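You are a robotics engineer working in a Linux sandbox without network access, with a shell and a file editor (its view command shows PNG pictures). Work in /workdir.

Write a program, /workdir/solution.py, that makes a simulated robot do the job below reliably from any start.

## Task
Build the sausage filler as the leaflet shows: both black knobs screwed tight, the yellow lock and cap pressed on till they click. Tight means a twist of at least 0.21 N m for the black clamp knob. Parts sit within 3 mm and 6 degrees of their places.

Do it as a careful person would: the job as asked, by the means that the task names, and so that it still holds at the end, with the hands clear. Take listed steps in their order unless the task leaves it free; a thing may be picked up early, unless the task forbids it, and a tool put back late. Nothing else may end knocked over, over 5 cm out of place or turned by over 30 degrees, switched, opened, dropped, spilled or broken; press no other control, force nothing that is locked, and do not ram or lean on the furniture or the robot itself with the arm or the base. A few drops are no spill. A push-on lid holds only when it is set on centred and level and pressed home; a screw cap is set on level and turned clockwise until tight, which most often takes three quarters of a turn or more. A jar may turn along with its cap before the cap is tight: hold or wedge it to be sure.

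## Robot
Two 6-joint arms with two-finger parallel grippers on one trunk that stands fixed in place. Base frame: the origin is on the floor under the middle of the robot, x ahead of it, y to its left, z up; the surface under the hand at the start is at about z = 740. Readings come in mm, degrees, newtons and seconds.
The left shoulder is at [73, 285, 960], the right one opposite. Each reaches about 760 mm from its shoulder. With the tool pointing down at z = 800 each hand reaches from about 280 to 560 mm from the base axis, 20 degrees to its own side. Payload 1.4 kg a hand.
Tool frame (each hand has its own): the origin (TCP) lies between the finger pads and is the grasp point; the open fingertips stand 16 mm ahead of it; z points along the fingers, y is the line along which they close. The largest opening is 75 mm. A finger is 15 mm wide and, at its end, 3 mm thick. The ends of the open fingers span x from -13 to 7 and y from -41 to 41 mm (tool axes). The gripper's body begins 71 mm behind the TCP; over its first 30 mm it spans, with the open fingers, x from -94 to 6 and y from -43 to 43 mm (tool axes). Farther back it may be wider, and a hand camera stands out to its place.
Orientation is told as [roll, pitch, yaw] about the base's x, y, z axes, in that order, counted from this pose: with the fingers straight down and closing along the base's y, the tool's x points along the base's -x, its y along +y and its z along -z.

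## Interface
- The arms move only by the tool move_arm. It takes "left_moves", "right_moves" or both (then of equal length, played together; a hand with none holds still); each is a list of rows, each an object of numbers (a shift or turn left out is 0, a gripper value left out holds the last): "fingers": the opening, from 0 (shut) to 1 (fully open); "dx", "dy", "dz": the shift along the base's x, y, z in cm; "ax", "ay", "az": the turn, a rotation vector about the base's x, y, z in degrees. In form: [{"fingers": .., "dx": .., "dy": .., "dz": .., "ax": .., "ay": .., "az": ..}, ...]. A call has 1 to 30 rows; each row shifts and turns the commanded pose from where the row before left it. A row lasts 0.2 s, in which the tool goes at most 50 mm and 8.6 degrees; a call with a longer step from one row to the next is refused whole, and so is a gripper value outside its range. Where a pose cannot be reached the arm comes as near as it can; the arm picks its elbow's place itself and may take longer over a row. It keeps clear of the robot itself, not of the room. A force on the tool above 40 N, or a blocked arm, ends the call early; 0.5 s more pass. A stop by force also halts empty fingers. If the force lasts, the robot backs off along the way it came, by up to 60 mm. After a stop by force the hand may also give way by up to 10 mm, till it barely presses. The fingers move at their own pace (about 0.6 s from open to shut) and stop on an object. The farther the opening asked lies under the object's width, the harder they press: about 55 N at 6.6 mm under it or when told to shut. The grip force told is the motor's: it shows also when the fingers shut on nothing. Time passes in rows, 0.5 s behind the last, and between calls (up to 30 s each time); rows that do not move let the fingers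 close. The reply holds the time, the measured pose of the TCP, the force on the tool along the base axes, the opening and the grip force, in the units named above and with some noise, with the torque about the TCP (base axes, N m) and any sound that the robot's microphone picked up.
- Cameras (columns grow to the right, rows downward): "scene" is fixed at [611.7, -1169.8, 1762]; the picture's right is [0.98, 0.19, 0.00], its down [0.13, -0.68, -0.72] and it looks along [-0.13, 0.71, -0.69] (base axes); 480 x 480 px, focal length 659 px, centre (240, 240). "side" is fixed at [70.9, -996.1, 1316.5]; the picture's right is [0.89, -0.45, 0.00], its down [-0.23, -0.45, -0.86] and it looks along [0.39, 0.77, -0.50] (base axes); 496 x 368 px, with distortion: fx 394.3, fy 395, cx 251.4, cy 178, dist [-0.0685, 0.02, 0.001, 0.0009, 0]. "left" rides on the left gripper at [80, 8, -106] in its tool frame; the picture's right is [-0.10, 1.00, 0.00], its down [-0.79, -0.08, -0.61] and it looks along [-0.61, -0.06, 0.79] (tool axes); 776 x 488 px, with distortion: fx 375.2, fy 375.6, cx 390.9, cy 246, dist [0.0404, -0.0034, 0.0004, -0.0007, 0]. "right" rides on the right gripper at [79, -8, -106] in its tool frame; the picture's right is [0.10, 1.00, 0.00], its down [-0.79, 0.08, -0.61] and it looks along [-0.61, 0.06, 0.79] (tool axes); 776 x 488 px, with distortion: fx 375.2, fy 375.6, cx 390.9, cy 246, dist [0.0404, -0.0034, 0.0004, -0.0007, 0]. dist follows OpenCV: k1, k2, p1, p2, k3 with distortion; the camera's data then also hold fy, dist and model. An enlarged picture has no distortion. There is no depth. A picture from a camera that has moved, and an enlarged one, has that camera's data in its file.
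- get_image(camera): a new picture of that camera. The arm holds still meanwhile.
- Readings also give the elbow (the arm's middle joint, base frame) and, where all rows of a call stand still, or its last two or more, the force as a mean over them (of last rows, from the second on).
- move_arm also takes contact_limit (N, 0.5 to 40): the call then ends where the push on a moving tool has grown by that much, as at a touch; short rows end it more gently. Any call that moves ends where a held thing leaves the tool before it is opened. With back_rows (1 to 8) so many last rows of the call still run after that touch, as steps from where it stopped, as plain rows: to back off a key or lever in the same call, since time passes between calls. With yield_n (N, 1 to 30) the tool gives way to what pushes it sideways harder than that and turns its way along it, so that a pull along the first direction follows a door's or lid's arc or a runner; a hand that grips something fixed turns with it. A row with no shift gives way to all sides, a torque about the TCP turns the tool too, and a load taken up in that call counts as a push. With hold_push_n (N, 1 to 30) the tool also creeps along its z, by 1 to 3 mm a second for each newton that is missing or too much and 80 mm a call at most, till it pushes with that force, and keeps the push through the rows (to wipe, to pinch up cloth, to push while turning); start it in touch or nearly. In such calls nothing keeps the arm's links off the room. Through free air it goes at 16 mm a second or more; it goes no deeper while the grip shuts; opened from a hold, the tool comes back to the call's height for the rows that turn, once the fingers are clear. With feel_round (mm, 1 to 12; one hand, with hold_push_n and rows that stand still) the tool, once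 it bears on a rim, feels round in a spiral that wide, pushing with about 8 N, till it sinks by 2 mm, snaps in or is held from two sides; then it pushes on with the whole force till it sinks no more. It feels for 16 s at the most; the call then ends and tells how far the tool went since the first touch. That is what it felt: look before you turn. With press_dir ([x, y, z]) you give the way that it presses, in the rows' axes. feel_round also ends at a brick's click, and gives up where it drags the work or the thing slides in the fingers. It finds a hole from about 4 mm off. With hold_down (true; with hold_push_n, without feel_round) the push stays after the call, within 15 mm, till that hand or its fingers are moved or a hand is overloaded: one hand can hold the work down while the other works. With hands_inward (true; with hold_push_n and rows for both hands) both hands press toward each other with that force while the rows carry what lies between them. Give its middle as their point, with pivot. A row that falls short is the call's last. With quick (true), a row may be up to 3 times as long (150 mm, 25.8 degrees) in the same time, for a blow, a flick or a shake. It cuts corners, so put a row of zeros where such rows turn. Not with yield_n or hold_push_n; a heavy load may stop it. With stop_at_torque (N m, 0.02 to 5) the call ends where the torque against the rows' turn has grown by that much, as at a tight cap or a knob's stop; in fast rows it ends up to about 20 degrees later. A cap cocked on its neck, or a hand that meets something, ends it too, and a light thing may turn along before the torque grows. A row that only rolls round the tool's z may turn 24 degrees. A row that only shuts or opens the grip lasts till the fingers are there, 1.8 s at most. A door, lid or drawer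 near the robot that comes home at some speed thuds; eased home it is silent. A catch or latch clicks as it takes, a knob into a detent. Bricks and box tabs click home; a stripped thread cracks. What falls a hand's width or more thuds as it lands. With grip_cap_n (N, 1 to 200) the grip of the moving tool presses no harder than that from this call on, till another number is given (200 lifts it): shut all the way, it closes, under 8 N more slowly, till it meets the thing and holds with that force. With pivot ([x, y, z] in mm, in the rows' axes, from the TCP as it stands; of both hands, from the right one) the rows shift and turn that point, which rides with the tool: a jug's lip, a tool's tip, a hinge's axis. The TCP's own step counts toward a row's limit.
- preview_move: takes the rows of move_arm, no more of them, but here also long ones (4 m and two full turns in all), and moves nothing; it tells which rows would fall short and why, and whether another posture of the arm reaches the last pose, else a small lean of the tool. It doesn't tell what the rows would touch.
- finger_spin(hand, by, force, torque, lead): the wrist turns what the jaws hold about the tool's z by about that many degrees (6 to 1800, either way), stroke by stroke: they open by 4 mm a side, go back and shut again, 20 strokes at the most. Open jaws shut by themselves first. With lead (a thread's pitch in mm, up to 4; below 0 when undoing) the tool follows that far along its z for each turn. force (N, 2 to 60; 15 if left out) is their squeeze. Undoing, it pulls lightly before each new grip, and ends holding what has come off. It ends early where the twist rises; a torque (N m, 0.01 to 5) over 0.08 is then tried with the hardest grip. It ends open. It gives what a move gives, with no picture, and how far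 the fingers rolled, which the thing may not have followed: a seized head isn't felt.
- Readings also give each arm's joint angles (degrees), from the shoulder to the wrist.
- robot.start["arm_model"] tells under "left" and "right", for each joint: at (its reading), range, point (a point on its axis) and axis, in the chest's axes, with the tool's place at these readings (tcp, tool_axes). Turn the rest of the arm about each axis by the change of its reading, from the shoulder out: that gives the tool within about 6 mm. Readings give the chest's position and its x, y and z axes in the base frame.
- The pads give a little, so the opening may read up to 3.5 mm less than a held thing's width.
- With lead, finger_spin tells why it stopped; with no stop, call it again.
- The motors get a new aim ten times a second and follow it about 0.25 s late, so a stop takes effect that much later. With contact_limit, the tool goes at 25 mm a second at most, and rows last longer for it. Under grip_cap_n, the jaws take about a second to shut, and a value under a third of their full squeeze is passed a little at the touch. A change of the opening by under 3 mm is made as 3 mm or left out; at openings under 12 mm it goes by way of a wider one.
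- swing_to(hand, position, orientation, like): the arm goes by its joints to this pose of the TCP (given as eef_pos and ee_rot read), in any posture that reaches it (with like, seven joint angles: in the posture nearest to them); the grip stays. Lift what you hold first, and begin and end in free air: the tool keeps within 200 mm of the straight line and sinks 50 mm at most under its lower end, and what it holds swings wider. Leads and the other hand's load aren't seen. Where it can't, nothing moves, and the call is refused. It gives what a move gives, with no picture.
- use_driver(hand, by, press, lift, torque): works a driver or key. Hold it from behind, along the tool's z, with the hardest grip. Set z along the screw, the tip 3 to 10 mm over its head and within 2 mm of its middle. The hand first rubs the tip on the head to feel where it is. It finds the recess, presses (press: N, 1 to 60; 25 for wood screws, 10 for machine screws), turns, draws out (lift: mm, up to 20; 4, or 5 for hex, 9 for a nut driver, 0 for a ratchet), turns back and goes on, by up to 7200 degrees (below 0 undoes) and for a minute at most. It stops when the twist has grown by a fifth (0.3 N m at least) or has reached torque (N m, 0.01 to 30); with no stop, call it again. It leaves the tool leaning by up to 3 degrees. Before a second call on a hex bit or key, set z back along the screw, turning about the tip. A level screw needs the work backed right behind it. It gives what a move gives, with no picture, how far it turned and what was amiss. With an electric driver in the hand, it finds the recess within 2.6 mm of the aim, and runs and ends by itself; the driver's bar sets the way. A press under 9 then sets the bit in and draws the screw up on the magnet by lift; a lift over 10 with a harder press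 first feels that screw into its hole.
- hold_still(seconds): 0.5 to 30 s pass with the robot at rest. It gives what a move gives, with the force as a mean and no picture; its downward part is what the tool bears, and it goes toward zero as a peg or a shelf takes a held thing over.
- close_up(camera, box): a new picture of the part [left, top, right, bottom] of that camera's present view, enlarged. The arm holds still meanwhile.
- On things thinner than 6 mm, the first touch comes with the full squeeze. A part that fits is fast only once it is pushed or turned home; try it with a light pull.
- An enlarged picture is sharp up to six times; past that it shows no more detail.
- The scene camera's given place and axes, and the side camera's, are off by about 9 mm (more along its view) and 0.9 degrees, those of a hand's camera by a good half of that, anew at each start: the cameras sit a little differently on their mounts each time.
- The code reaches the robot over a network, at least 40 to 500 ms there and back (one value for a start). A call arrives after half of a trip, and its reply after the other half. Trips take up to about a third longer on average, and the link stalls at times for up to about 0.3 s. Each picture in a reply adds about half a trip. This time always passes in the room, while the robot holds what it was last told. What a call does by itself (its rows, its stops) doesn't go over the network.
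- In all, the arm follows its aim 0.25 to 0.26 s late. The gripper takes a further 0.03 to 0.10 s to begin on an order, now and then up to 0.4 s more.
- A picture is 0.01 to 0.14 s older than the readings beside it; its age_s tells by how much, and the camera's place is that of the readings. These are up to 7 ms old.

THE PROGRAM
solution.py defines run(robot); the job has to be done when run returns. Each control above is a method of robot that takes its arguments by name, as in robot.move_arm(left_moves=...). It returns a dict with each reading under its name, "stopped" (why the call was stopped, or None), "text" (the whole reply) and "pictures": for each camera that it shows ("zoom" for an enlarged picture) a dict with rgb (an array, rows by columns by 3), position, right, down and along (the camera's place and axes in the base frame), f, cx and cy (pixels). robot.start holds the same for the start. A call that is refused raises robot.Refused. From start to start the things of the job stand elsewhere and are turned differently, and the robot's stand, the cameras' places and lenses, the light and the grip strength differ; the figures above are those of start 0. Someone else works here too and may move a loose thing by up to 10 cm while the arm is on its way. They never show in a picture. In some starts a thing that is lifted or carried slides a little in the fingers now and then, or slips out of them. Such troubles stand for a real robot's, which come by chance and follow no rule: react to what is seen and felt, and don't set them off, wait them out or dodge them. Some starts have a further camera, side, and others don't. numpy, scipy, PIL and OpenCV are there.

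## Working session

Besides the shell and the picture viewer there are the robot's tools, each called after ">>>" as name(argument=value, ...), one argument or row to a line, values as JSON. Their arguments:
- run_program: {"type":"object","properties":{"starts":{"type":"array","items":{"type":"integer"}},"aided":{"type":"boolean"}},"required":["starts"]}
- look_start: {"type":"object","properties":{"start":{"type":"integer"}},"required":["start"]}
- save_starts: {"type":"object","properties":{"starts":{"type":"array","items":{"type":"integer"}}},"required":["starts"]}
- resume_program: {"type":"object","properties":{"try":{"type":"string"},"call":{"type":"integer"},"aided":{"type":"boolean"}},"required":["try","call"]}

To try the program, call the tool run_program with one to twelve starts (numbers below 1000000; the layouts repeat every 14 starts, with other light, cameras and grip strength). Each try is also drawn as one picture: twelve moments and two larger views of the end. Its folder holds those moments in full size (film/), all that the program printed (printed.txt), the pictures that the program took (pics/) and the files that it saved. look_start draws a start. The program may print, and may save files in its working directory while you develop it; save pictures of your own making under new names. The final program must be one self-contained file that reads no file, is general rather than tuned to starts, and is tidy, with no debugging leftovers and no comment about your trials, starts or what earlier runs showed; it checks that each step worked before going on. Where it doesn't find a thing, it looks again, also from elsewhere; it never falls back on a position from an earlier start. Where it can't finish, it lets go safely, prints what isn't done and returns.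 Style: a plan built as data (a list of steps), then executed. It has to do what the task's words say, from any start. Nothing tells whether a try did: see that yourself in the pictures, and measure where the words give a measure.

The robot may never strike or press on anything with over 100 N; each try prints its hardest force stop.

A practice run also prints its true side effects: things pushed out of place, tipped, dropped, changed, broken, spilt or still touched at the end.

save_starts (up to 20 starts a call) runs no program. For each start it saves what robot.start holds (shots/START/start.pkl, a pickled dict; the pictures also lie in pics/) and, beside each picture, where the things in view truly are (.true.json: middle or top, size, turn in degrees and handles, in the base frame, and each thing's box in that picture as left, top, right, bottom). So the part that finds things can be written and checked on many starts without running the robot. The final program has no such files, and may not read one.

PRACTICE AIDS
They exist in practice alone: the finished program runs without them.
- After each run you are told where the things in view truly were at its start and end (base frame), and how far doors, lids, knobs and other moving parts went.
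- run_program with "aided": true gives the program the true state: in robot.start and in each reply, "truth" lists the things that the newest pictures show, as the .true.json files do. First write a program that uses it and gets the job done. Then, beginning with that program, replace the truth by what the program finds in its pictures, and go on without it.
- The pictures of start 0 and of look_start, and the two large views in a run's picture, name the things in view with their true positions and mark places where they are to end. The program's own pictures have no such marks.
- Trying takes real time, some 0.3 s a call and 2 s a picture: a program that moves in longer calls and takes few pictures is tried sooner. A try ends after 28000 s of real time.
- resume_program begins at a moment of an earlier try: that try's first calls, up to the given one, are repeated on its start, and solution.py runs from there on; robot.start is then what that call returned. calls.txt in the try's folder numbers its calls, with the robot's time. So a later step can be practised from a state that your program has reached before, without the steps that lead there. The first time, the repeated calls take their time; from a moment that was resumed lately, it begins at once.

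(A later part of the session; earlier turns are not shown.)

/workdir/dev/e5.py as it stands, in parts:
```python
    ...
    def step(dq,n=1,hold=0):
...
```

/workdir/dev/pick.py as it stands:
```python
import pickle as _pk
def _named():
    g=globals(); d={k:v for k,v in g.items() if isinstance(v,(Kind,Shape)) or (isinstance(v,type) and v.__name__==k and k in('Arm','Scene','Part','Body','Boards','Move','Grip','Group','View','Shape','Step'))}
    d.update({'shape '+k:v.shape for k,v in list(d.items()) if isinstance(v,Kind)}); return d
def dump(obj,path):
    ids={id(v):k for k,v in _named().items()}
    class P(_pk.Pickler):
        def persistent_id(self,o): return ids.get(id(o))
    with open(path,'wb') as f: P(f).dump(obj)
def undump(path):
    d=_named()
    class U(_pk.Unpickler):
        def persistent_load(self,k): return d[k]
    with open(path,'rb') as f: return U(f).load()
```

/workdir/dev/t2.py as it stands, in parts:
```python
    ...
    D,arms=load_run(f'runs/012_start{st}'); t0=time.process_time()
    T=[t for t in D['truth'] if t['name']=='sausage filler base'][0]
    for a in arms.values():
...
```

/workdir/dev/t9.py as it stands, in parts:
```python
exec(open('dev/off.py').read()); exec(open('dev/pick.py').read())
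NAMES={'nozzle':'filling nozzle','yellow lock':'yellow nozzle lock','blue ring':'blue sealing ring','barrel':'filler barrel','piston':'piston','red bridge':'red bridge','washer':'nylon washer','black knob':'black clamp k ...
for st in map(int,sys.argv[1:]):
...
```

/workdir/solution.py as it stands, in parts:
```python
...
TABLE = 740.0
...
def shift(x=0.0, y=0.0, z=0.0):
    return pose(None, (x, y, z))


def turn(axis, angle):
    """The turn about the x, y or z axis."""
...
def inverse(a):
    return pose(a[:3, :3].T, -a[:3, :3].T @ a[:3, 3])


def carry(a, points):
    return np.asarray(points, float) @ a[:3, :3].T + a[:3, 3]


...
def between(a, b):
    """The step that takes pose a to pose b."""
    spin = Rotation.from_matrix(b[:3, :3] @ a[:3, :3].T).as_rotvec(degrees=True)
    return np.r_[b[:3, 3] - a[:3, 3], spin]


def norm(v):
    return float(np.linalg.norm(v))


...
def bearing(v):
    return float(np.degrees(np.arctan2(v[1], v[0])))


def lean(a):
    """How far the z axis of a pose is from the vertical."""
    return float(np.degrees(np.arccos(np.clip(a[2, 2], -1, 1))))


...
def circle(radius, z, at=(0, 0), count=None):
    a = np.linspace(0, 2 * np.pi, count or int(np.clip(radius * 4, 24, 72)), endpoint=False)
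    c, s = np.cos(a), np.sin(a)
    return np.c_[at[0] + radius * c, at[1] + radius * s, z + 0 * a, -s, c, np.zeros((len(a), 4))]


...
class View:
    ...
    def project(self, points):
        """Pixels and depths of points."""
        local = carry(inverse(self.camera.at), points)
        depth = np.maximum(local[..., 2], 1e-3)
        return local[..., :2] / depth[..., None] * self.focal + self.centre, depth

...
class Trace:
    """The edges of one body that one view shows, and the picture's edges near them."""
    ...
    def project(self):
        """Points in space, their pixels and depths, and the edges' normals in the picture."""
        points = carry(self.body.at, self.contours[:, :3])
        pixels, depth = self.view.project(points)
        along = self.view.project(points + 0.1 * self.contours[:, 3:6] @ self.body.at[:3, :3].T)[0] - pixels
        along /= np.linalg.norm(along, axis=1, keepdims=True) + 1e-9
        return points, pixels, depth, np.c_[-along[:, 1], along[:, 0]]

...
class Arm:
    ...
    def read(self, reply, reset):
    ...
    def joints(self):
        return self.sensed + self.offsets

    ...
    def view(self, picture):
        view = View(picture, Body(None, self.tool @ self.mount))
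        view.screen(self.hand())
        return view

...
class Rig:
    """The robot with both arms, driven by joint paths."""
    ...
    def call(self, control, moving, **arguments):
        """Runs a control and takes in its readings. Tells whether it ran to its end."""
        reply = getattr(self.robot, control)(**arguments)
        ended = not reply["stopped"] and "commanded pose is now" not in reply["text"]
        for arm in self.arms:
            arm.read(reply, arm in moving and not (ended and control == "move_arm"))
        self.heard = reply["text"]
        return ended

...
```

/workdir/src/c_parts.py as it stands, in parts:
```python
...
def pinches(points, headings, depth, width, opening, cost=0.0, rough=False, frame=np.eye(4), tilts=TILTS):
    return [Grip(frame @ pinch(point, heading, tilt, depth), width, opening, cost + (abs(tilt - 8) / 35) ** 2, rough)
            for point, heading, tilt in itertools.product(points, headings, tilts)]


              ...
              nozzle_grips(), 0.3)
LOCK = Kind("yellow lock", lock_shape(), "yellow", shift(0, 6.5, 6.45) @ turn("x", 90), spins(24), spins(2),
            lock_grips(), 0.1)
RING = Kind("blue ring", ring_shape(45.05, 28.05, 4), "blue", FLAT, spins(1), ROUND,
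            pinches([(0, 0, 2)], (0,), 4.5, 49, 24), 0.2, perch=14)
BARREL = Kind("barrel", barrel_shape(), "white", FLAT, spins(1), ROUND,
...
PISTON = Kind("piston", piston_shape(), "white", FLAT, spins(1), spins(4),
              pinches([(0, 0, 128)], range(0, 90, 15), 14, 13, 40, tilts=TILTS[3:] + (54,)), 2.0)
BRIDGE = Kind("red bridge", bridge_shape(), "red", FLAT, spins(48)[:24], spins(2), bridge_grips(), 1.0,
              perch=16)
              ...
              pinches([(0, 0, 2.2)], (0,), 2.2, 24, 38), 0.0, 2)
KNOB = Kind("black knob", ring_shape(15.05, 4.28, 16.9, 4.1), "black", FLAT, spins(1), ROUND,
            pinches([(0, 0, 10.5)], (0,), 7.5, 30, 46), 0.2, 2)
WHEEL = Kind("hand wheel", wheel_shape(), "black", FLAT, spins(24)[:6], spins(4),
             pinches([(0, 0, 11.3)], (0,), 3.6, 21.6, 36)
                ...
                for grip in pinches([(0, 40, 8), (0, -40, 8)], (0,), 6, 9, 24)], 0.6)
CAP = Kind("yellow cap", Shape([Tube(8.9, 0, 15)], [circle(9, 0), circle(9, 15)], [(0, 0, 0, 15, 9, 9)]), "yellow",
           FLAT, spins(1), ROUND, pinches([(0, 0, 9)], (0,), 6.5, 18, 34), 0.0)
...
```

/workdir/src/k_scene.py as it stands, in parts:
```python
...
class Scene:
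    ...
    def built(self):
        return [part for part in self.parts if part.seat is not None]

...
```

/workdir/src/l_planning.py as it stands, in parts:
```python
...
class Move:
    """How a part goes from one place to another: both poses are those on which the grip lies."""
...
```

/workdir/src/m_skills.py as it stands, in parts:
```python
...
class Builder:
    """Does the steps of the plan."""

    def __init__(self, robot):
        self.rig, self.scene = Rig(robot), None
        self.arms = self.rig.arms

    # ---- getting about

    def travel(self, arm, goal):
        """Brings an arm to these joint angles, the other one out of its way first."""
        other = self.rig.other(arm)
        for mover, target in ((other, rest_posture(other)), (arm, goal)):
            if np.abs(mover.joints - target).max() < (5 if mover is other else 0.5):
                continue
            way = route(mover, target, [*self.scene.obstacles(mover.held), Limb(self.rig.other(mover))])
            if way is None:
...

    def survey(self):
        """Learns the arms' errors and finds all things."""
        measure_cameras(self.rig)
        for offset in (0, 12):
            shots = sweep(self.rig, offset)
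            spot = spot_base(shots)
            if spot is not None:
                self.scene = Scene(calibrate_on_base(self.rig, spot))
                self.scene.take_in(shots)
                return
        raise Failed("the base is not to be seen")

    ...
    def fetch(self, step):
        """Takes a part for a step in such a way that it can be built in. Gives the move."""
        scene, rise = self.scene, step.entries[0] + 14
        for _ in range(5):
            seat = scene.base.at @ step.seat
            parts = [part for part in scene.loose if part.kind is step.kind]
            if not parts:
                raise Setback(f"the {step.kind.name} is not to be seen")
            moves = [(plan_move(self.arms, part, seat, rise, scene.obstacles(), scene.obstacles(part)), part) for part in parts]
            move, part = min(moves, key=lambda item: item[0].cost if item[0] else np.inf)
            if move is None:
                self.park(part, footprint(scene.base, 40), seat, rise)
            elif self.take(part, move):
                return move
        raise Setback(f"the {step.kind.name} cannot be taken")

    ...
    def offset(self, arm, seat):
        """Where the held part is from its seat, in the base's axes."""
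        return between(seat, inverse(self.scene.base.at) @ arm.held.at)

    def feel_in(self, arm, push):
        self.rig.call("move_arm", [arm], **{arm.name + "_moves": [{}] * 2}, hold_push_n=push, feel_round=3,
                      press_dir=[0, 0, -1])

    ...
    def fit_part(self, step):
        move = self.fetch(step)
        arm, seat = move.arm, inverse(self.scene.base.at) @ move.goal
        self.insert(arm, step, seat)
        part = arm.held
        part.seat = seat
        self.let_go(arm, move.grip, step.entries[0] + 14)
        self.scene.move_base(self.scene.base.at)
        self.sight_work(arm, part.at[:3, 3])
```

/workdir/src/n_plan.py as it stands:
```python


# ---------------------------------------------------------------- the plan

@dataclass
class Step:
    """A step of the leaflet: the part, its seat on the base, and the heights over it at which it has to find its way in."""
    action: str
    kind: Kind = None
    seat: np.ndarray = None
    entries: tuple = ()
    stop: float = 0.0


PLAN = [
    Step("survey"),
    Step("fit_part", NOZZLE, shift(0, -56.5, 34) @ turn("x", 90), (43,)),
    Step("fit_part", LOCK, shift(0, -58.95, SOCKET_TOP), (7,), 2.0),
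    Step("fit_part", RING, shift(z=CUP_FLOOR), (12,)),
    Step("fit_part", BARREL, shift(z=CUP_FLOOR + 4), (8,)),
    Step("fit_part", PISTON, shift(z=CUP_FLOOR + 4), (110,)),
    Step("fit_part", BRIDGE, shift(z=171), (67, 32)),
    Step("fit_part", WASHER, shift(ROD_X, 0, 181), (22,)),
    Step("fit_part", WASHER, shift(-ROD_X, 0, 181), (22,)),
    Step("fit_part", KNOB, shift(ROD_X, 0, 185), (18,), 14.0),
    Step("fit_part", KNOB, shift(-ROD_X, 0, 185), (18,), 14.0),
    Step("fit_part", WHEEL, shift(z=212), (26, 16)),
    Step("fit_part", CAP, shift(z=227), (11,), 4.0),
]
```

```bash
cd /workdir && cat > dev/harness.py <<'E'


# ================================================================ dev harness
import os, pickle, time, sys, traceback
exec(open('/workdir/dev/pick.py').read())
np.set_printoptions(precision=1, suppress=True, linewidth=200)
LOG = open('log.txt', 'w'); DEPTH = [0]; SPY = [None]
NAMES = {'nozzle': 'filling nozzle', 'yellow lock': 'yellow nozzle lock', 'blue ring': 'blue sealing ring', 'barrel': 'filler barrel',
         'piston': 'piston', 'red bridge': 'red bridge', 'washer': 'nylon washer', 'black knob': 'black clamp knob',
         'hand wheel': 'hand wheel', 'yellow cap': 'yellow spindle cap'}


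def log(*a):
    s = SPY[0]
    print('%4d %6.1f %s%s' % (s.n, s.clock, ' ' * DEPTH[0], ' '.join('%.2f' % x if isinstance(x, float) else str(x) for x in a)), file=LOG, flush=True)


class Spy:
    def __init__(self, robot, n):
        self._r, self.start, self.n, self.clock, self.truth, self.replies = robot, robot.start, n, robot.start.get('clock', 0.0), None, open('replies.txt', 'w')

    def __getattr__(self, name):
        f = getattr(self._r, name)

        def g(**kw):
            r = f(**kw); self.n += 1; self.clock = r.get('clock', self.clock); self.truth = r.get('truth', self.truth)
            if 'left_force' in r:
                opts = {k: v for k, v in kw.items() if 'moves' not in k}
                print(self.n, name, opts, r['text'].split('truth')[0][:1500], file=self.replies, flush=True)
                extra = [l for l in r['text'].split('\n') if l and not l.startswith(('left_', 'right_', 'clock', 'chest', 'truth'))]
                if r['stopped'] or name != 'move_arm' or set(opts) or any(w in r['text'].lower() for w in ('sound', 'heard', 'click', 'thud', 'commanded pose')):
                    log('!', name, opts, ' / '.join(extra)[:400])
            return r
        return g


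def true_of(name, near=None):
    c = [t for t in (SPY[0].truth or []) if t['name'] == name]
    return c and min(c, key=lambda t: 0 if near is None else norm(np.array(t['centre']) - near))


def true_base():
    t = true_of('sausage filler base')
    return t and shift(*t['centre'][:2], TABLE) @ turn('z', t['yaw']) @ shift(0, 5)


def tell(self, part):
    """estimate against truth, absolute and relative to the base"""
    t, b = true_of(NAMES[part.kind.name], part.middle), true_base()
    if not t: return 'no truth'
    s = 'err %s' % (part.middle - t['centre'])
    if b is not None and len(b):
        s += ' on base est %s true %s' % (carry(inverse(self.scene.base.at), part.middle), carry(inverse(b), t['centre']))
    return s + ' tilt %.1f/%s yaw %.1f/%.1f' % (lean(part.at), t.get('tilt'), bearing(part.at[:, 0]), t['yaw'])


def snap(tag, view, bodies, others=()):
    im = np.clip((np.exp(view.tone) - 25) * 1.2, 0, 255).astype(np.uint8)
    for b in bodies:
        t = Trace(view, b, (*bodies, *others))
        for u, v in t.project()[1] if len(t.contours) else ():
            cv2.circle(im, (int(u * 16), int(v * 16)), 16, (0, 255, 0), -1, cv2.LINE_AA, 4)
    os.makedirs('ov', exist_ok=True)
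    cv2.imwrite('ov/%04d_%s.jpg' % (SPY[0].n, tag), im[::-1, ::-1, ::-1])


def brief(x):
    if isinstance(x, Arm): return x.name
    if isinstance(x, Part): return x.kind.name
    if isinstance(x, Step): return '%s %s' % (x.action, x.kind and x.kind.name)
    if isinstance(x, Move): return 'Move(%s tilt %.0f->%.0f cost %.1f%s)' % (x.arm.name, 180 - lean(x.source @ x.grip.tool), 180 - lean(x.goal @ x.grip.tool), x.cost, ' rough' * x.grip.rough)
    if isinstance(x, np.ndarray): return str(x[:3, 3]) if x.shape == (4, 4) else str(x) if x.size < 8 else '.'
    if isinstance(x, (list, dict)): return '.'
    return '%.2f' % x if isinstance(x, float) else str(x)[:60]


def trace(name, after=None, quiet=False):
    if not hasattr(Builder, name): return
    f = getattr(Builder, name)

    def g(self, *a, **k):
        head = ' '.join([name, *map(brief, a), *('%s=%s' % (n, brief(v)) for n, v in k.items())])
        if not quiet: log(head)
        DEPTH[0] += 1
        try: r = f(self, *a, **k)
        finally: DEPTH[0] -= 1
        if quiet or after: log(head if quiet else '=' + name, '->', brief(r), after(self, *a) if after else '')
        return r
    setattr(Builder, name, g)


_fit = fit
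LAST = {}


def fit(views, bodies, others=(), reaches=(3, 1.5, 0.7)):
    r = _fit(views, bodies, others, reaches); LAST['fit'] = (views, bodies, others, r); return r


_refit = refit


def refit(views, body, others, *a, **k):
    r = _refit(views, body, others, *a, **k); LAST['fit'] = (views, [body], others, [r]); return r


def shown(tag):
    views, bodies, others, r = LAST['fit']; snap(tag, views[-1], bodies, others); return 'sup %.2f/%d' % r[0]


def state(arm): return 'q %s F %s' % (arm.joints.round(), arm.force.round())
def moved(self, arm, tool, *_): return 'miss %s F %s' % (between(arm.tool, tool), arm.force.round())


def base_err(self):
    b = true_base()
    return 'base err %s' % between(b, self.scene.base.at) if b is not None and len(b) else ''


exec(open('/workdir/dev/traces.py').read())


def checkpoint(b, k):
    dump(dict(arms=b.arms, rest={n: v for n, v in vars(b).items() if n not in ('rig', 'arms', 'views')}, k=k), 'state_%d.pkl' % SPY[0].n)
    log('#### checkpoint before step', k, 'cpu %.0f' % time.process_time())


def run(robot):
    first = 0
    spy = SPY[0] = Spy(robot, RESUME[1] if RESUME else 0)
    if RESUME:
        D = undump('/workdir/runs/%s/state_%d.pkl' % RESUME); b = Builder.__new__(Builder); b.rig = Rig.__new__(Rig)
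        b.rig.robot, b.rig.heard = spy, ''; b.arms = b.rig.arms = D['arms']; vars(b).update(D['rest']); first = D['k']
    else:
        b = Builder(spy)
    try:
        experiment(b, first)
    except Exception as e:
        log('CRASH', traceback.format_exc()); print('CRASH', repr(e)[:200]); checkpoint(b, LAST.get('k', first))
    print('calls', spy.n, 'clock %.0f cpu %.0f' % (spy.clock, time.process_time()))


def steps(b, first, last=99):
    for k in range(first, min(len(PLAN), last)):
        LAST['k'] = k
        b.do(PLAN[k]); checkpoint(b, k + 1)
E
cat > dev/traces.py <<'E'
for n in ('do','survey','fetch','park','lay_down','insert','fit_part','press_home','screw','drag','recover','look_again','clear_way'): trace(n)
trace('travel', lambda s, arm, *a: state(arm), True)
trace('glide', moved, True)
trace('settle', moved, True)
trace('take', lambda s, part, move: 'opening %.1f' % move.arm.opening)
trace('sight', lambda s, arm, part, *a: shown('sight') + ' ' + tell(s, part), True)
trace('sight_held', lambda s, arm, *a: shown('held') + ' open %.1f ' % arm.opening + tell(s, arm.held), True)
trace('sight_work', lambda s, arm, *a: shown('work') + ' ' + base_err(s) + (' ' + tell(s, s.scene.built[-1]) if s.scene.built and not arm.held else ''), True)
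trace('line_up', lambda s, arm, seat, *a: 'offset %s' % s.offset(arm, seat))
trace('feel_in', lambda s, arm, *a: state(arm), True)
trace('let_go', None, True)
E
cat > build.sh <<'E'
#!/bin/bash
# build.sh            -> final program;  build.sh dev/xN.py [try call] -> harness with that experiment
cd /workdir
if [ -z "$1" ]; then cat src/*.py > solution.py; else
  cat src/*.py dev/harness.py $1 > solution.py
  if [ -n "$2" ]; then echo "RESUME = ('$2', $3)" >> solution.py; else echo "RESUME = None" >> solution.py; fi
fi
python3 -m py_compile solution.py && wc -l solution.py
E
chmod +x build.sh
python3 - <<'E'
import re
p='src/m_skills.py'; s=open(p).read()
s=s.replace('''            seat = scene.base.at @ step.seat
''','''            seat = scene.base.at @ shift(z=step.release) @ step.seat
''')
s=s.replace("arm, seat = move.arm, inverse(self.scene.base.at) @ move.goal","arm, seat = move.arm, shift(z=-step.release) @ inverse(self.scene.base.at) @ move.goal")
s=s.replace('''    # ---- getting about
''','''    def do(self, step):
        getattr(self, step.action)(step)

    # ---- getting about
''').replace("def survey(self):","def survey(self, step):")
open(p,'w').write(s)
p='src/n_plan.py'; s=open(p).read()
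s=s.replace('''    stop: float = 0.0
''','''    stop: float = 0.0

    @property
    def release(self):
        return max(self.stop, 2.5)
''')
open(p,'w').write(s)
p='src/c_parts.py'; s=open(p).read()
s=s.replace("pinches([(0, 0, 2)], (0,), 4.5, 49, 24)","pinches([(0, 0, 2)], (0,), 2.8, 49, 24)")
s=s.replace("range(0, 90, 15), 14, 13, 40, tilts","range(0, 90, 15), 14, 13, 56, tilts")
open(p,'w').write(s)
E
cat > dev/x1.py <<'E'
def experiment(b, first):
    steps(b, first, 3)
E
./build.sh dev/x1.py
```

```text
2144 solution.py
```

>>> run_program(
  starts=[2,3,7],
  aided=true,
)

```text
start 2: the program ran to its end; ended at 311 s after 152 calls; force stops 0; side effects: wf base is still touched; wf lock is still touched; wf bridge is still touched; picture: runs/018_start2/film.png
truly, at the start (base frame, mm): sausage filler base middle [399.0, -200.0, 841.0], turned 6.0 degrees; filling nozzle middle [223.0, -71.0, 753.0], turned -180.0 degrees; blue sealing ring middle [434.0, 220.0, 756.0], turned -61.0 degrees; filler barrel middle [675.0, -46.0, 795.0], turned 122.0 degrees; piston middle [571.0, 132.0, 829.0], turned 86.0 degrees; red bridge middle [438.0, -487.0, 761.0], turned -120.0 degrees; nylon washer middle [456.0, -364.0, 742.0], turned -70.0 degrees; nylon washer middle [222.0, -260.0, 742.0], turned -176.0 degrees; hand wheel middle [297.0, -608.0, 747.0], turned 117.0 degrees; yellow nozzle lock middle [379.0, 97.0, 746.0], turned 86.0 degrees; black clamp knob middle [209.0, -207.0, 748.0], turned -174.0 degrees; black clamp knob middle [561.0, -263.0, 748.0], turned -161.0 degrees; yellow spindle cap middle [526.0, -366.0, 748.0], turned -60.0 degrees; lock rest middle [290.0, 60.0, 746.0], turned -90.0 degrees; nozzle rest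 middle [330.0, -30.0, 748.0], turned -90.0 degrees; washer rest middle [290.0, -390.0, 747.0], turned -90.0 degrees
truly, at the end (base frame, mm): sausage filler base middle [399.0, -200.0, 841.0], turned 6.0 degrees; filling nozzle middle [436.0, -311.0, 753.0], turned -86.0 degrees; blue sealing ring middle [434.0, 220.0, 756.0], turned -61.0 degrees; filler barrel middle [675.0, -46.0, 795.0], turned 122.0 degrees; piston middle [571.0, 132.0, 829.0], turned 86.0 degrees; red bridge middle [428.0, -491.0, 761.0], turned -115.0 degrees; nylon washer middle [456.0, -364.0, 742.0], turned -70.0 degrees; nylon washer middle [222.0, -260.0, 742.0], turned -176.0 degrees; hand wheel middle [297.0, -608.0, 747.0], turned 117.0 degrees; yellow nozzle lock middle [387.0, -247.0, 814.0], turned 176.0 degrees; black clamp knob middle [209.0, -207.0, 748.0], turned -174.0 degrees; black clamp knob middle [561.0, -263.0, 748.0], turned -161.0 degrees; yellow spindle cap middle [526.0, -366.0, 748.0], turned -60.0 degrees; washer rest middle [290.0, -390.0, 747.0], turned -90.0 degrees; nozzle rest middle [330.0, -30.0, 748.0], turned -90.0 degrees; bridge rest middle [438.0, -487.0, 748.0], turned -120.0 degrees
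calls 152 clock 311 cpu 45

start 3: the program ran to its end; ended at 111 s after 54 calls; force stops 0; side effects: none; picture: runs/018_start3/film.png
truly, at the start (base frame, mm): sausage filler base middle [385.0, -169.0, 841.0], turned -104.0 degrees; filling nozzle middle [314.0, 267.0, 753.0], turned -23.0 degrees; blue sealing ring middle [416.0, 243.0, 756.0], turned -92.0 degrees; filler barrel middle [506.0, 56.0, 795.0], turned -116.0 degrees; piston middle [601.0, -206.0, 829.0], turned -39.0 degrees; red bridge middle [531.0, -411.0, 761.0], turned -95.0 degrees; nylon washer middle [261.0, -321.0, 742.0], turned -47.0 degrees; nylon washer middle [352.0, -494.0, 742.0], turned -95.0 degrees; hand wheel middle [475.0, -564.0, 747.0], turned 86.0 degrees; yellow nozzle lock middle [644.0, 170.0, 746.0], turned -9.0 degrees; black clamp knob middle [257.0, -181.0, 748.0], turned -107.0 degrees; black clamp knob middle [636.0, -338.0, 748.0], turned -21.0 degrees; yellow spindle cap middle [355.0, -419.0, 748.0], turned 120.0 degrees; lock rest middle [340.0, 110.0, 746.0], turned -90.0 degrees; nozzle rest middle [380.0, 20.0, 748.0], turned -90.0 degrees; washer rest middle [340.0, -340.0, 747.0], turned -90.0 degrees
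truly, at the end (base frame, mm): sausage filler base middle [385.0, -169.0, 841.0], turned -104.0 degrees; filling nozzle middle [314.0, 267.0, 753.0], turned -23.0 degrees; blue sealing ring middle [416.0, 243.0, 756.0], turned -92.0 degrees; filler barrel middle [506.0, 56.0, 795.0], turned -116.0 degrees; piston middle [601.0, -206.0, 829.0], turned -39.0 degrees; red bridge middle [531.0, -411.0, 761.0], turned -95.0 degrees; nylon washer middle [261.0, -321.0, 742.0], turned -47.0 degrees; nylon washer middle [352.0, -494.0, 742.0], turned -95.0 degrees; hand wheel middle [475.0, -564.0, 747.0], turned 86.0 degrees; yellow nozzle lock middle [644.0, 170.0, 746.0], turned -9.0 degrees; black clamp knob middle [257.0, -181.0, 748.0], turned -107.0 degrees; black clamp knob middle [636.0, -338.0, 748.0], turned -21.0 degrees; yellow spindle cap middle [355.0, -419.0, 748.0], turned 120.0 degrees; washer rest middle [340.0, -340.0, 747.0], turned -90.0 degrees; seal board middle [416.0, 243.0, 747.0], turned -92.0 degrees; bridge rest middle [531.0, -411.0, 748.0], turned -95.0 degrees
CRASH Setback('the nozzle cannot be moved')
calls 54 clock 111 cpu 45

start 7: the program ran to its end; ended at 207 s after 96 calls; force stops 0; side effects: wf nozzle is still touched; wf base is still touched; picture: runs/018_start7/film.png
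truly, at the start (base frame, mm): sausage filler base middle [472.0, -152.0, 841.0], turned -169.0 degrees; filling nozzle middle [627.0, 202.0, 753.0], turned -56.0 degrees; blue sealing ring middle [420.0, 210.0, 756.0], turned -90.0 degrees; filler barrel middle [717.0, -98.0, 795.0], turned -141.0 degrees; piston middle [733.0, 66.0, 829.0], turned -169.0 degrees; red bridge middle [552.0, -345.0, 761.0], turned -91.0 degrees; nylon washer middle [378.0, -499.0, 742.0], turned -166.0 degrees; nylon washer middle [598.0, -631.0, 742.0], turned -103.0 degrees; hand wheel middle [512.0, -507.0, 747.0], turned 92.0 degrees; yellow nozzle lock middle [355.0, 19.0, 746.0], turned 3.0 degrees; black clamp knob middle [640.0, -285.0, 748.0], turned -176.0 degrees; black clamp knob middle [732.0, -233.0, 748.0], turned 148.0 degrees; yellow spindle cap middle [357.0, -314.0, 748.0], turned -162.0 degrees; washer rest middle [440.0, -340.0, 747.0], turned -90.0 degrees; lock rest middle [440.0, 110.0, 746.0], turned -90.0 degrees; nozzle rest middle [480.0, 20.0, 748.0], turned -90.0 degrees
truly, at the end (base frame, mm): sausage filler base middle [472.0, -152.0, 841.0], turned -169.0 degrees; filling nozzle middle [446.0, -77.0, 801.0], turned -166.0 degrees; blue sealing ring middle [420.0, 210.0, 756.0], turned -90.0 degrees; filler barrel middle [717.0, -98.0, 795.0], turned -141.0 degrees; piston middle [733.0, 66.0, 829.0], turned -169.0 degrees; red bridge middle [552.0, -345.0, 761.0], turned -91.0 degrees; nylon washer middle [378.0, -499.0, 742.0], turned -166.0 degrees; nylon washer middle [598.0, -631.0, 742.0], turned -103.0 degrees; hand wheel middle [512.0, -507.0, 747.0], turned 92.0 degrees; yellow nozzle lock middle [355.0, 19.0, 746.0], turned 3.0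 degrees; black clamp knob middle [640.0, -285.0, 748.0], turned -176.0 degrees; black clamp knob middle [732.0, -233.0, 748.0], turned 148.0 degrees; yellow spindle cap middle [357.0, -314.0, 748.0], turned -162.0 degrees; nozzle rest middle [480.0, 20.0, 748.0], turned -90.0 degrees; lock rest middle [440.0, 110.0, 746.0], turned -90.0 degrees; washer rest middle [440.0, -340.0, 747.0], turned -90.0 degrees
CRASH Setback('the yellow lock cannot be moved')
calls 96 clock 206 cpu 39
```

```bash
cd /workdir; cut -c1-260 runs/018_start2/log.txt; head -c 1500 runs/018_start2/replies.txt
```

```text
   0    0.0 do survey None
   0    0.0  survey survey None
  55   97.5 #### checkpoint before step 1 cpu 36
  55   97.5 do fit_part nozzle
  55   97.5  fit_part fit_part nozzle
  55   97.5   fetch fit_part nozzle
  55   97.5    take nozzle Move(right tilt 15->18 cost 3.2)
  58  136.7     travel right [ 50.7  22.  120.8  43.4  75.9 -37.8] -> None q [ 51.  22. 121.  43.  75. -38.] F [ 0. -0.  3.]
  59  136.7     sight right nozzle . 16 -> True sup 0.91/118 err [-3.2  2.4  0.5] on base est [-164.7  143.2   13.5] true [-161.6  141.7   13. ] tilt 96.6/7 yaw -180.0/-180.0
  60  138.7     glide right [222.1 -88.9 780.5] -> True miss [-1.4 -0.3  0.4 -0.   0.1 -0.3] F [-0. -1.  3.]
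  61  138.7     sight right nozzle . 5 -> True sup 0.69/255 err [-1.9  2.6 -0.2] on base est [-163.4  143.3   12.8] true [-161.6  141.7   13. ] tilt 96.6/7 yaw 180.0/-180.0
  61  138.7     settle right [223.4 -88.7 779.7] [0. 0. 0.] 2.00 2 -> None miss [-0.1 -0.1 -0.4 -0.   0.1 -0.4] F [-0. -1.  3.]
  62  140.8     glide right [223.4 -88.7 763.7] 6 free=False -> True miss [ 0.3 -0.4  0.8 -0.1  0.1  0. ] F [-2. -0.  3.]
  62  140.8     settle right [223.4 -88.7 763.7] [0. 0. 0.] 2.20 2 -> None miss [ 0.3 -0.4  0.8 -0.1  0.1  0. ] F [-2. -0.  3.]
  65  143.9     sight_held right 6 -> True sup 0.84/103 open 18.6 err [-1.9  3.3 -0.4] on base est [-162.4  143.9   51.6] true [-160.6  141.6   52. ] tilt 96.3/7 yaw 179.3/-180.0
  65  143.9    =take -> True opening 18.6
  65  143.9   insert right fit_part nozzle [  0.  -56.5  34. ]
  68  158.8    travel right [  0.1   8.8 128.9  27.   98.2  84.5] -> None q [  0.   9. 129.  27.  98.  85.] F [-1.  0.  2.]
  68  158.8    line_up right [  0.  -56.5  34. ] 51 3
  70  158.8     sight_work right [ 403.1 -251.4  825. ] -> True sup 0.60/227 base err [ 0.7 -3.6 -2.7 -0.3  0.  -1.2]
  71  158.8     sight_held right 5 -> True sup 0.85/103 open 18.6 err [-2.3 -2.5 -0.7] on base est [ -0.8 -98.6  93.5] true [  0.1 -99.5  92. ] tilt 90.0/0 yaw 5.3/6.0
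  72  160.8     glide right [ 404.2 -277.9  830.4] 6 free=False -> True miss [0.4 0.3 0.4 0.  0.3 0.2] F [-1.  0.  3.]
  72  160.8     settle right [ 404.2 -277.9  830.4] [24.4 -0.2  3.8] 3 -> None miss [0.4 0.3 0.4 0.  0.3 0.2] F [-1.  0.  3.]
  72  160.8    =line_up -> None offset [-0.2 -0.3 50.6 -0.  -0.3 -0.2]
  72  160.8    line_up right [  0.  -56.5  34. ] 46 0.80
  74  160.8     sight_work right [ 404.  -254.5  817.6] -> True sup 0.53/211 base err [ 0.1 -2.8 -2.5 -0.2 -0.3  0.9]
  75  160.8     sight_held right 5 -> True sup 0.87/103 open 18.6 err [-0.6 -1.9  2.4] on base est [  -3.2 -102.7   84.5] true [  -1.3 -103.4   80. ] tilt 89.6/1 yaw 4.6/5.0
  76  163.5     glide right [ 406.  -277.   825.6] 6 free=False -> True miss [-2.6  0.1 -1.4 -0.2  0.9  0.6] F [-5.  2.  1.]
  82  168.6     settle right [ 406.  -277.   825.6] [24.3 -0.2  3.9] 0.80 -> None miss [-1.3  0.  -0.2 -0.7  0.2  0.5] F [-3.  1.  1.]
  82  168.6    =line_up -> None offset [ 1.6 -0.1 46.5  0.7 -0.3 -0.5]
  83  170.6    glide right [ 406.  -277.   813.6] 3 free=False -> True miss [ -5.9   0.1 -10.4  -0.5   1.6   0.3] F [-2. -1. 11.]
  84  187.5     ! move_arm {'hold_push_n': 8, 'feel_round': 3, 'press_dir': [0, 0, -1]} right joints allow a turn about the tool's z of: [30.0, -210.0] / the right tool went since the first touch: [0.6, -2.1, -7.4]
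  84  187.5    feel_in right 8 -> None q [ -2.  12. 132.  17.  96.  82.] F [-0. -0.  9.]
  85  189.9    glide right [ 406.2 -277.2  777.6] 6 free=False -> True miss [ -5.7   7.  -22.6  -2.2   4.3   0.6] F [-13.  -7.  31.]
  87  195.1   let_go right Grip(tool=array([[ 0. ,  1. ,  0.3, -2.3],
       [-0.2,  0. 57 -> None 
  89  195.1   sight_work right [ 405.2 -253.8  771.7] -> True sup 0.61/285 base err [ 2.1 -3.1  1.7  0.6 -0.2 -0.6] err [-26.   11.4  21.7] on base est [   0.  -101.6   34. ] true [  25.2 -119.3   13. ] tilt 90.6/173 yaw 5.4/-86.0
  89  195.1 #### checkpoint before step 2 cpu 40
  89  195.1 do fit_part yellow lock
  89  195.1  fit_part fit_part yellow lock
  89  195.1   fetch fit_part yellow lock
  89  195.1    park yellow lock . [ 405.9 -257.4  803.2] 21
  89  195.1     take yellow lock Move(left tilt 1->0 cost 1.3)
  93  207.5      travel left [30.3 42.  90.3 49.2 89.3 25.1] -> None q [30. 42. 90. 49. 89. 25.] F [-6.  4.  1.]
  94  207.5      sight left yellow lock . 16 -> True sup 0.88/129 err [-0.7  2.2 -1.1] on base est [  5.7 298.1   0.2] true [ 11.2 292.5   6. ] tilt 90.7/90 yaw 85.6/86.0
  95  209.5      glide left [380.6  98.9 771.3] -> True miss [-1.1  0.4 -1.  -0.  -0.   0.1] F [0. 0. 3.]
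  96  209.5      sight left yellow lock . 5 -> True sup 0.87/259 err [-0.7  2.1 -1.2] on base est [  5.7 298.    0.1] true [ 11.2 292.5   6. ] tilt 89.7/90 yaw 85.6/86.0
  96  209.5      settle left [380.5  98.9 771.2] [0. 0. 0.] 2.00 2 -> None miss [-1.3  0.4 -1.1 -0.2 -1.   0.1] F [0. 0. 3.]
  97  211.7      glide left [380.5  98.9 755.2] 6 free=False -> True miss [-0.4  0.6 -1.  -0.1  0.2  0.2] F [2. 1. 4.]
  97  211.7      settle left [380.5  98.9 755.2] [0. 0. 0.] 2.20 2 -> None miss [-0.4  0.6 -1.  -0.1  0.2  0.2] F [2. 1. 4.]
 100  215.4      sight_held left 6 -> True sup 0.91/118 open 39.0 err [ 0.3  1.6 -1.4] on base est [  4.8 297.9  35. ] true [  9.2 292.7  41. ] tilt 90.0/90 yaw 85.7/86.0
 100  215.4     =take -> True opening 39.0
 100  215.4     lay_down Move(left tilt 1->0 cost 1.3)
 102  219.6      travel left [ 32.6  25.5 117.9  36.7  89.3  -3.2] -> None q [ 33.  26. 118.  37.  89.  -3.] F [ 5. -3. -2.]
 103  222.2      glide left [310.1 154.5 756. ] 6 free=False -> True miss [ 1.7  0.6 -0.2 -0.  -0.   0.3] F [0. 1. 4.]
 105  225.3      let_go left Grip(tool=array([[-0. ,  1. ,  0. , -0. ],
       [ 0. ,  0. 40.00 -> None 
 106  225.3      sight left yellow lock . 16 -> True sup 0.79/130 err [-0.   2.9 -1.2] on base est [-59.9 362.2  -0.2] true [-54.5 356.7   6. ] tilt 89.8/90 yaw 53.6/54.0
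 106  225.3    take yellow lock Move(right tilt 28->63 cost 5.7)
 110  239.8     travel right [ 57.1  61.7  51.6  64.8  62.  -86. ] -> None q [ 61.  64.  46.  69.  67. -85.] F [ -7. -10.   1.]
 111  239.8     sight right yellow lock . 16 -> True sup 0.89/113 err [-1.1  5.8  2.1] on base est [-60.7 365.2   3. ] true [-54.5 356.7   6. ] tilt 90.4/90 yaw 54.1/54.0
 112  242.2     glide right [313.7 154.1 775.5] -> True miss [ 6.  -3.   0.7  1.4  1.8 -2. ] F [0. 3. 2.]
 113  242.2     sight right yellow lock . 5 -> True sup 0.76/232 err [-0.8  5.6  2.6] on base est [-60.4 365.    3.6] true [-54.5 356.7   6. ] tilt 90.9/90 yaw 54.1/54.0
 115  244.3     settle right [314.  153.9 775.9] [0. 0. 0.] 2.00 2 -> None miss [ 4.3  3.8  8.5  1.5 -0.2 -0.7] F [ 5.  6. -2.]
 116  245.9     glide right [314.  153.9 759.9] 6 free=False -> True miss [ 3.8  1.9 -0.6  0.8 -0.  -0.6] F [-3. -2.  2.]
 118  247.6     settle right [314.  153.9 759.9] [0. 0. 0.] 2.20 2 -> None miss [ 3.1  0.6 -0.7  0.4  0.1 -0.7] F [-2. -3.  2.]
 121  251.2     sight_held right 6 -> True sup 0.99/82 open 39.0 err [1.8 5.7 3.3] on base est [-62.2 359.6  35.3] true [-59.1 351.1  37. ] tilt 90.1/90 yaw 55.0/55.0
 121  251.2    =take -> True opening 39.0
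 121  251.2   insert right fit_part yellow lock [  0.  -59.   59.6]
 125  269.4    travel right [-22.2  57.2  89.7  74.3  38.   42. ] -> None q [-23.  54. 100.  63.  36.  45.] F [-2. -0.  6.]
 125  269.4    line_up right [  0.  -59.   59.6] 15 3
 127  269.4     sight_work right [ 405.9 -257.6  815.7] -> True sup 0.80/583 base err [ 0.2 -4.   0.9 -0.1 -0.3 -1. ]
 128  269.4     sight_held right 5 -> True sup 0.93/82 open 39.0 err [-1.1 -4.3  2.5] on base est [-12.3 -55.5  75.5] true [-12.3 -55.   74. ] tilt 2.3/2 yaw -178.1/-177.0
 129  272.8     glide right [ 404.5 -269.7  826.1] 6 free=False -> True miss [ 6.3 -2.9  5.7  0.6  1.   1.1] F [-5.  2.  5.]
 135  278.0     settle right [ 404.5 -269.7  826.1] [-3.3 -0.  15.6] 3 -> None miss [ 6.1 -3.   5.7  0.6  1.   1. ] F [-5.  2.  5.]
 135  278.0    =line_up -> None offset [-5.5  3.4  9.2 -0.7 -0.9 -1. ]
 135  278.0    line_up right [  0.  -59.   59.6] 10 0.80
 137  278.0     sight_work right [ 403.5 -257.6  810.7] -> True sup 0.81/594 base err [-0.2 -2.1  1.4 -0.  -0.1 -0.9]
 138  278.0     sight_held right 5 -> True sup 0.97/82 open 39.0 err [-1.5 -2.4  2.2] on base est [ -5.8 -57.   74.8] true [ -5.4 -56.7  74. ] tilt 1.3/2 yaw -175.9/-175.0
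 139  280.7     glide right [ 404.6 -268.1  821.9] 6 free=False -> True miss [ 6.8 -3.6  2.2  0.1 -0.   1.1] F [-5.  3.  6.]
 145  285.9     settle right [ 404.6 -268.1  821.9] [-3.6 -0.2 16.1] 0.80 -> None miss [ 6.6 -3.8  2.1  0.1 -0.   1. ] F [-4.  1.  5.]
 145  285.9    =line_up -> None offset [-6.   4.4  7.8 -0.1  0.  -1. ]
 146  288.5    glide right [ 404.6 -268.1  812.9] 3 free=False -> True miss [ 6.7 -4.4 -5.7 -1.2 -0.3  1.5] F [-6.  3. 10.]
 147  305.4     ! move_arm {'hold_push_n': 8, 'feel_round': 3, 'press_dir': [0, 0, -1]} right joints allow a turn about the tool's z of: [70.0, -170.0] / the right tool went since the first touch: [-1.2, -0.5, -0.3] / the right forearm leant on something, up t
 147  305.4    feel_in right 8 -> None q [-23.  57.  99.  64.  33.  44.] F [ 4. -7. 12.]
 148  308.0    glide right [ 404.6 -268.1  811.9] 6 free=False -> True miss [ 8.7 -3.8 -3.9 -4.   0.7  5.6] F [-3.  2. 11.]
 150  310.7   let_go right Grip(tool=array([[-0. , -1. ,  0. , -0. ],
       [-0.5,  0. 21 -> None 
 152  310.7   sight_work right [ 403.4 -255.8  801. ] -> True sup 0.65/640 base err [-0.5 -2.6 -1.4 -0.2 -0.2 -0.9] err [-29.   12.3  20. ] on base est [   0.  -101.6   34. ] true [  25.2 -119.3   13. ] tilt 89.8/173 yaw 5.1/-86.0
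 152  310.7 #### checkpoint before step 3 cpu 45
1 move_arm {} clock: 3.0
left_eef_pos: [288.0, 299.6, 991.4]
left_ee_rot: [-0.1, 2.9, 0.3]
left_force: [5.0, -1.2, 1.8]
left_ft_torque: [0.09, -0.04, 0.06]
left_gripper_width: 75.0
left_grasp_force: 0.1
left_joint angles: [0.0, 2.6, 0.0, 99.9, 80.4, 89.9, 0.3]
left_elbow: [92.0, 300.1, 1224.1]
right_eef_pos: [288.4, -298.0, 991.5]
right_ee_rot: [0.6, 2.8, 0.2]
right_force: [-1.3, -1.9, -2.6]
right_ft_torque: [0.08, -0.06, 0.07]
right_gripper_width: 75.0
right_grasp_force: 0.1
right_joint angles: [0.1, 2.6, 0.0, 99.9, 80.3, 89.4, -0.1]
right_elbow: [92.0, -300.0, 1224.1]
left joints allow a turn about the tool's z of: [120.0, -120.0]
right joints allow a turn about the tool's z of: [120.0, -120.0]
chest position: [0.0, 0.1, 959.9]
chest axes: [[1.0, 0.0, 0.0], [0.0, 1.0, 0.0], [0.0, 0.0, 1.0]]
4 move_arm {} clock: 5.3
left_eef_pos: [356.9, 354.5, 987.1]
left_ee_rot: [0.0, -1.8, 9.8]
left_force: [-5.0, -1.8, -1.9]
left_ft_torque: [0.04, 0.07, 0.0]
left_gripper_width: 75.0
left_grasp_force: 0.0
left_joint angles: [-10.3, 14.6, 0.0, 86.1, 77.5, 90.0, -0.5]
left_elbow: [144.9, 315.1, 1214.9]
right_eef_pos: [357.2, -245.5, 987.4]
right_ee_rot: [-0.1, -2.0, 9.9]
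right_force: [-7.5, -1.7, -3.1]
right_ft_torque: [0.07, 0.03, 0.06]
right_gripper_width: 75.0
right_grasp_force: 0.1
right_joint angles: [10.4, 14.4, 0.0, 86.3, 77.3, 90.1, 0.5]
right_elbow: [144.2, -285.0, 1216.3]
left joints allow a turn about the tool's z of: [120.0, -120.0]
right joints allow a turn about the tool's z of
```

View /workdir/runs/018_start2/film.png

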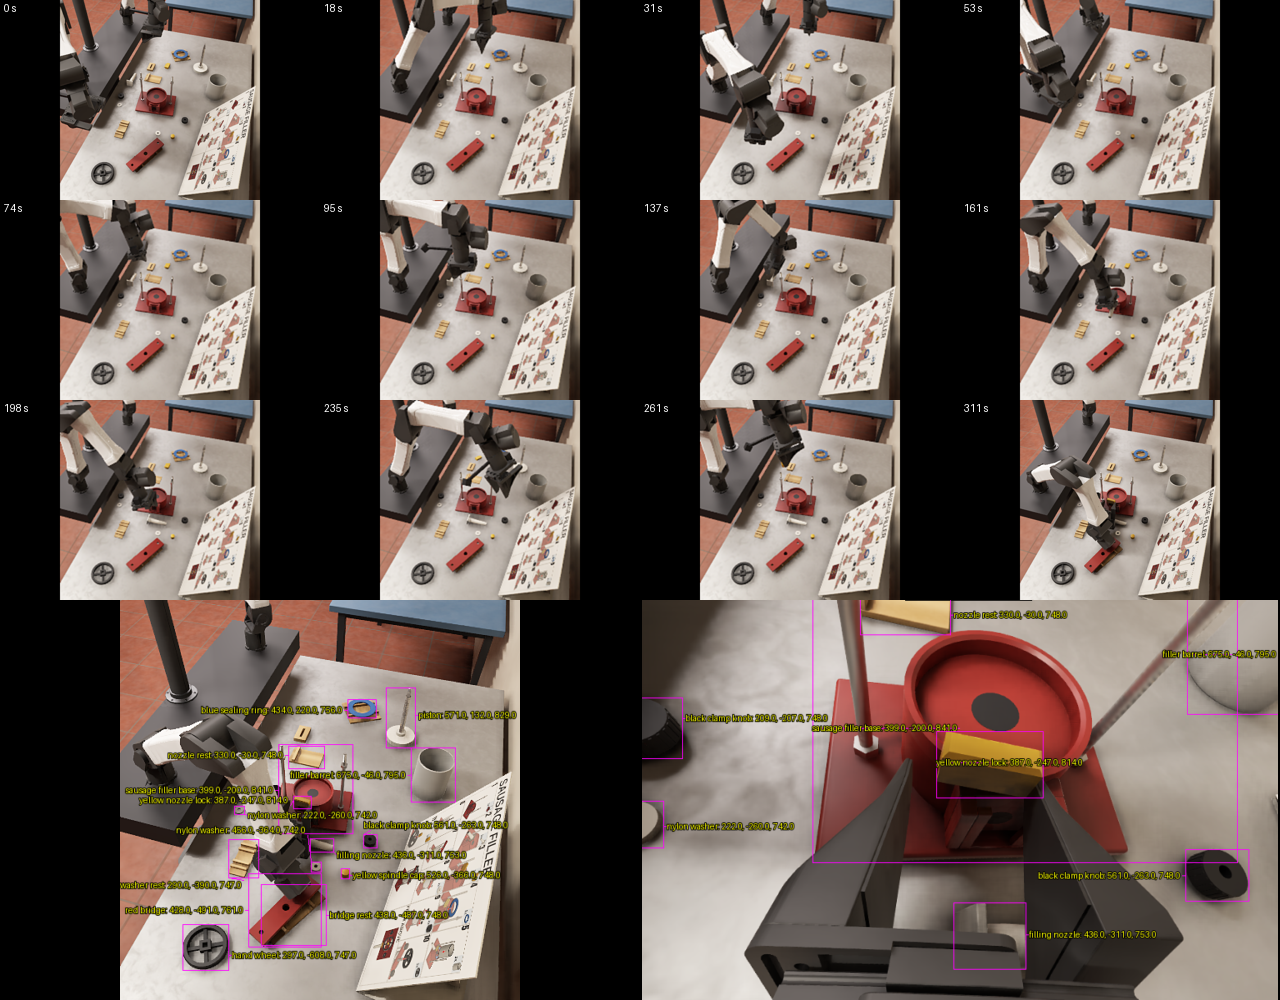

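```bash
cd /workdir && cat mont.py; ls runs/018_start2/ov; python3 mont.py 2 0.9 runs/018_start2/ov/007[0145]*.jpg runs/018_start2/pics/*$(ls runs/018_start2/pics | grep png | sed -n '44p') 2>/dev/null; ls runs/018_start2/pics | grep png | tr '\n' ' '; grep -A22 "^147 " runs/018_start2/replies.txt | tail -8
```

```text
import sys
from PIL import Image
def mont(files,out,cols=2,scale=1.0,crop=None):
    ims=[Image.open(f).convert('RGB') for f in files]
    if crop: ims=[i.crop(crop) for i in ims]
    ims=[i.resize((int(i.width*scale),int(i.height*scale)),Image.LANCZOS) for i in ims]
    w=max(i.width for i in ims);h=max(i.height for i in ims)
    rows=(len(ims)+cols-1)//cols
    W=Image.new('RGB',(w*cols,h*rows))
    for k,i in enumerate(ims): W.paste(i,((k%cols)*w,(k//cols)*h))
    W.save(out)
if __name__=='__main__':
    mont(sys.argv[3:],'/tmp/m.png',int(sys.argv[1]),float(sys.argv[2]))
0059_sight.jpg
0061_sight.jpg
0065_held.jpg
0070_work.jpg
0071_held.jpg
0074_work.jpg
0075_held.jpg
0089_work.jpg
0094_sight.jpg
0096_sight.jpg
0100_held.jpg
0106_sight.jpg
0111_sight.jpg
0113_sight.jpg
0121_held.jpg
0127_work.jpg
0128_held.jpg
0137_work.jpg
0138_held.jpg
0152_work.jpg
000_left.png 000_right.png 000_scene.png 000_side.png 002_left.png 003_right.png 006_left.png 007_right.png 009_left.png 010_right.png 015_left.png 016_right.png 019_left.png 020_right.png 022_left.png 023_right.png 026_left.png 027_right.png 029_left.png 030_right.png 033_left.png 034_right.png 037_left.png 038_right.png 042_zoom.png 046_zoom.png 048_zoom.png 051_zoom.png 057_zoom.png 059_zoom.png 063_zoom.png 066_zoom.png 075_zoom.png 077_zoom.png 082_zoom.png 087_right.png 088_zoom.png 089_zoom.png 092_right.png 093_zoom.png 094_zoom.png 109_right.png 110_zoom.png 116_zoom.png 119_zoom.png 123_zoom.png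 130_zoom.png 136_zoom.png 138_zoom.png 147_zoom.png 153_right.png 154_zoom.png 155_zoom.png 164_right.png 165_zoom.png 166_zoom.png 180_right.png 181_zoom.png right_gripper_width: 39.0
right_grasp_force: 49.7
right_joint angles: [-23.3, 57.1, 0.0, 99.4, 59.5, 30.0, 45.2]
right_elbow: [281.8, -396.0, 1104.2]
right joints allow a turn about the tool's z of: [70.0, -170.0]
the right tool went since the first touch: [-1.2, -0.5, -0.3]
the right forearm leant on something, up to 6 N
chest position: [0.0, 0.1, 959.9]
```

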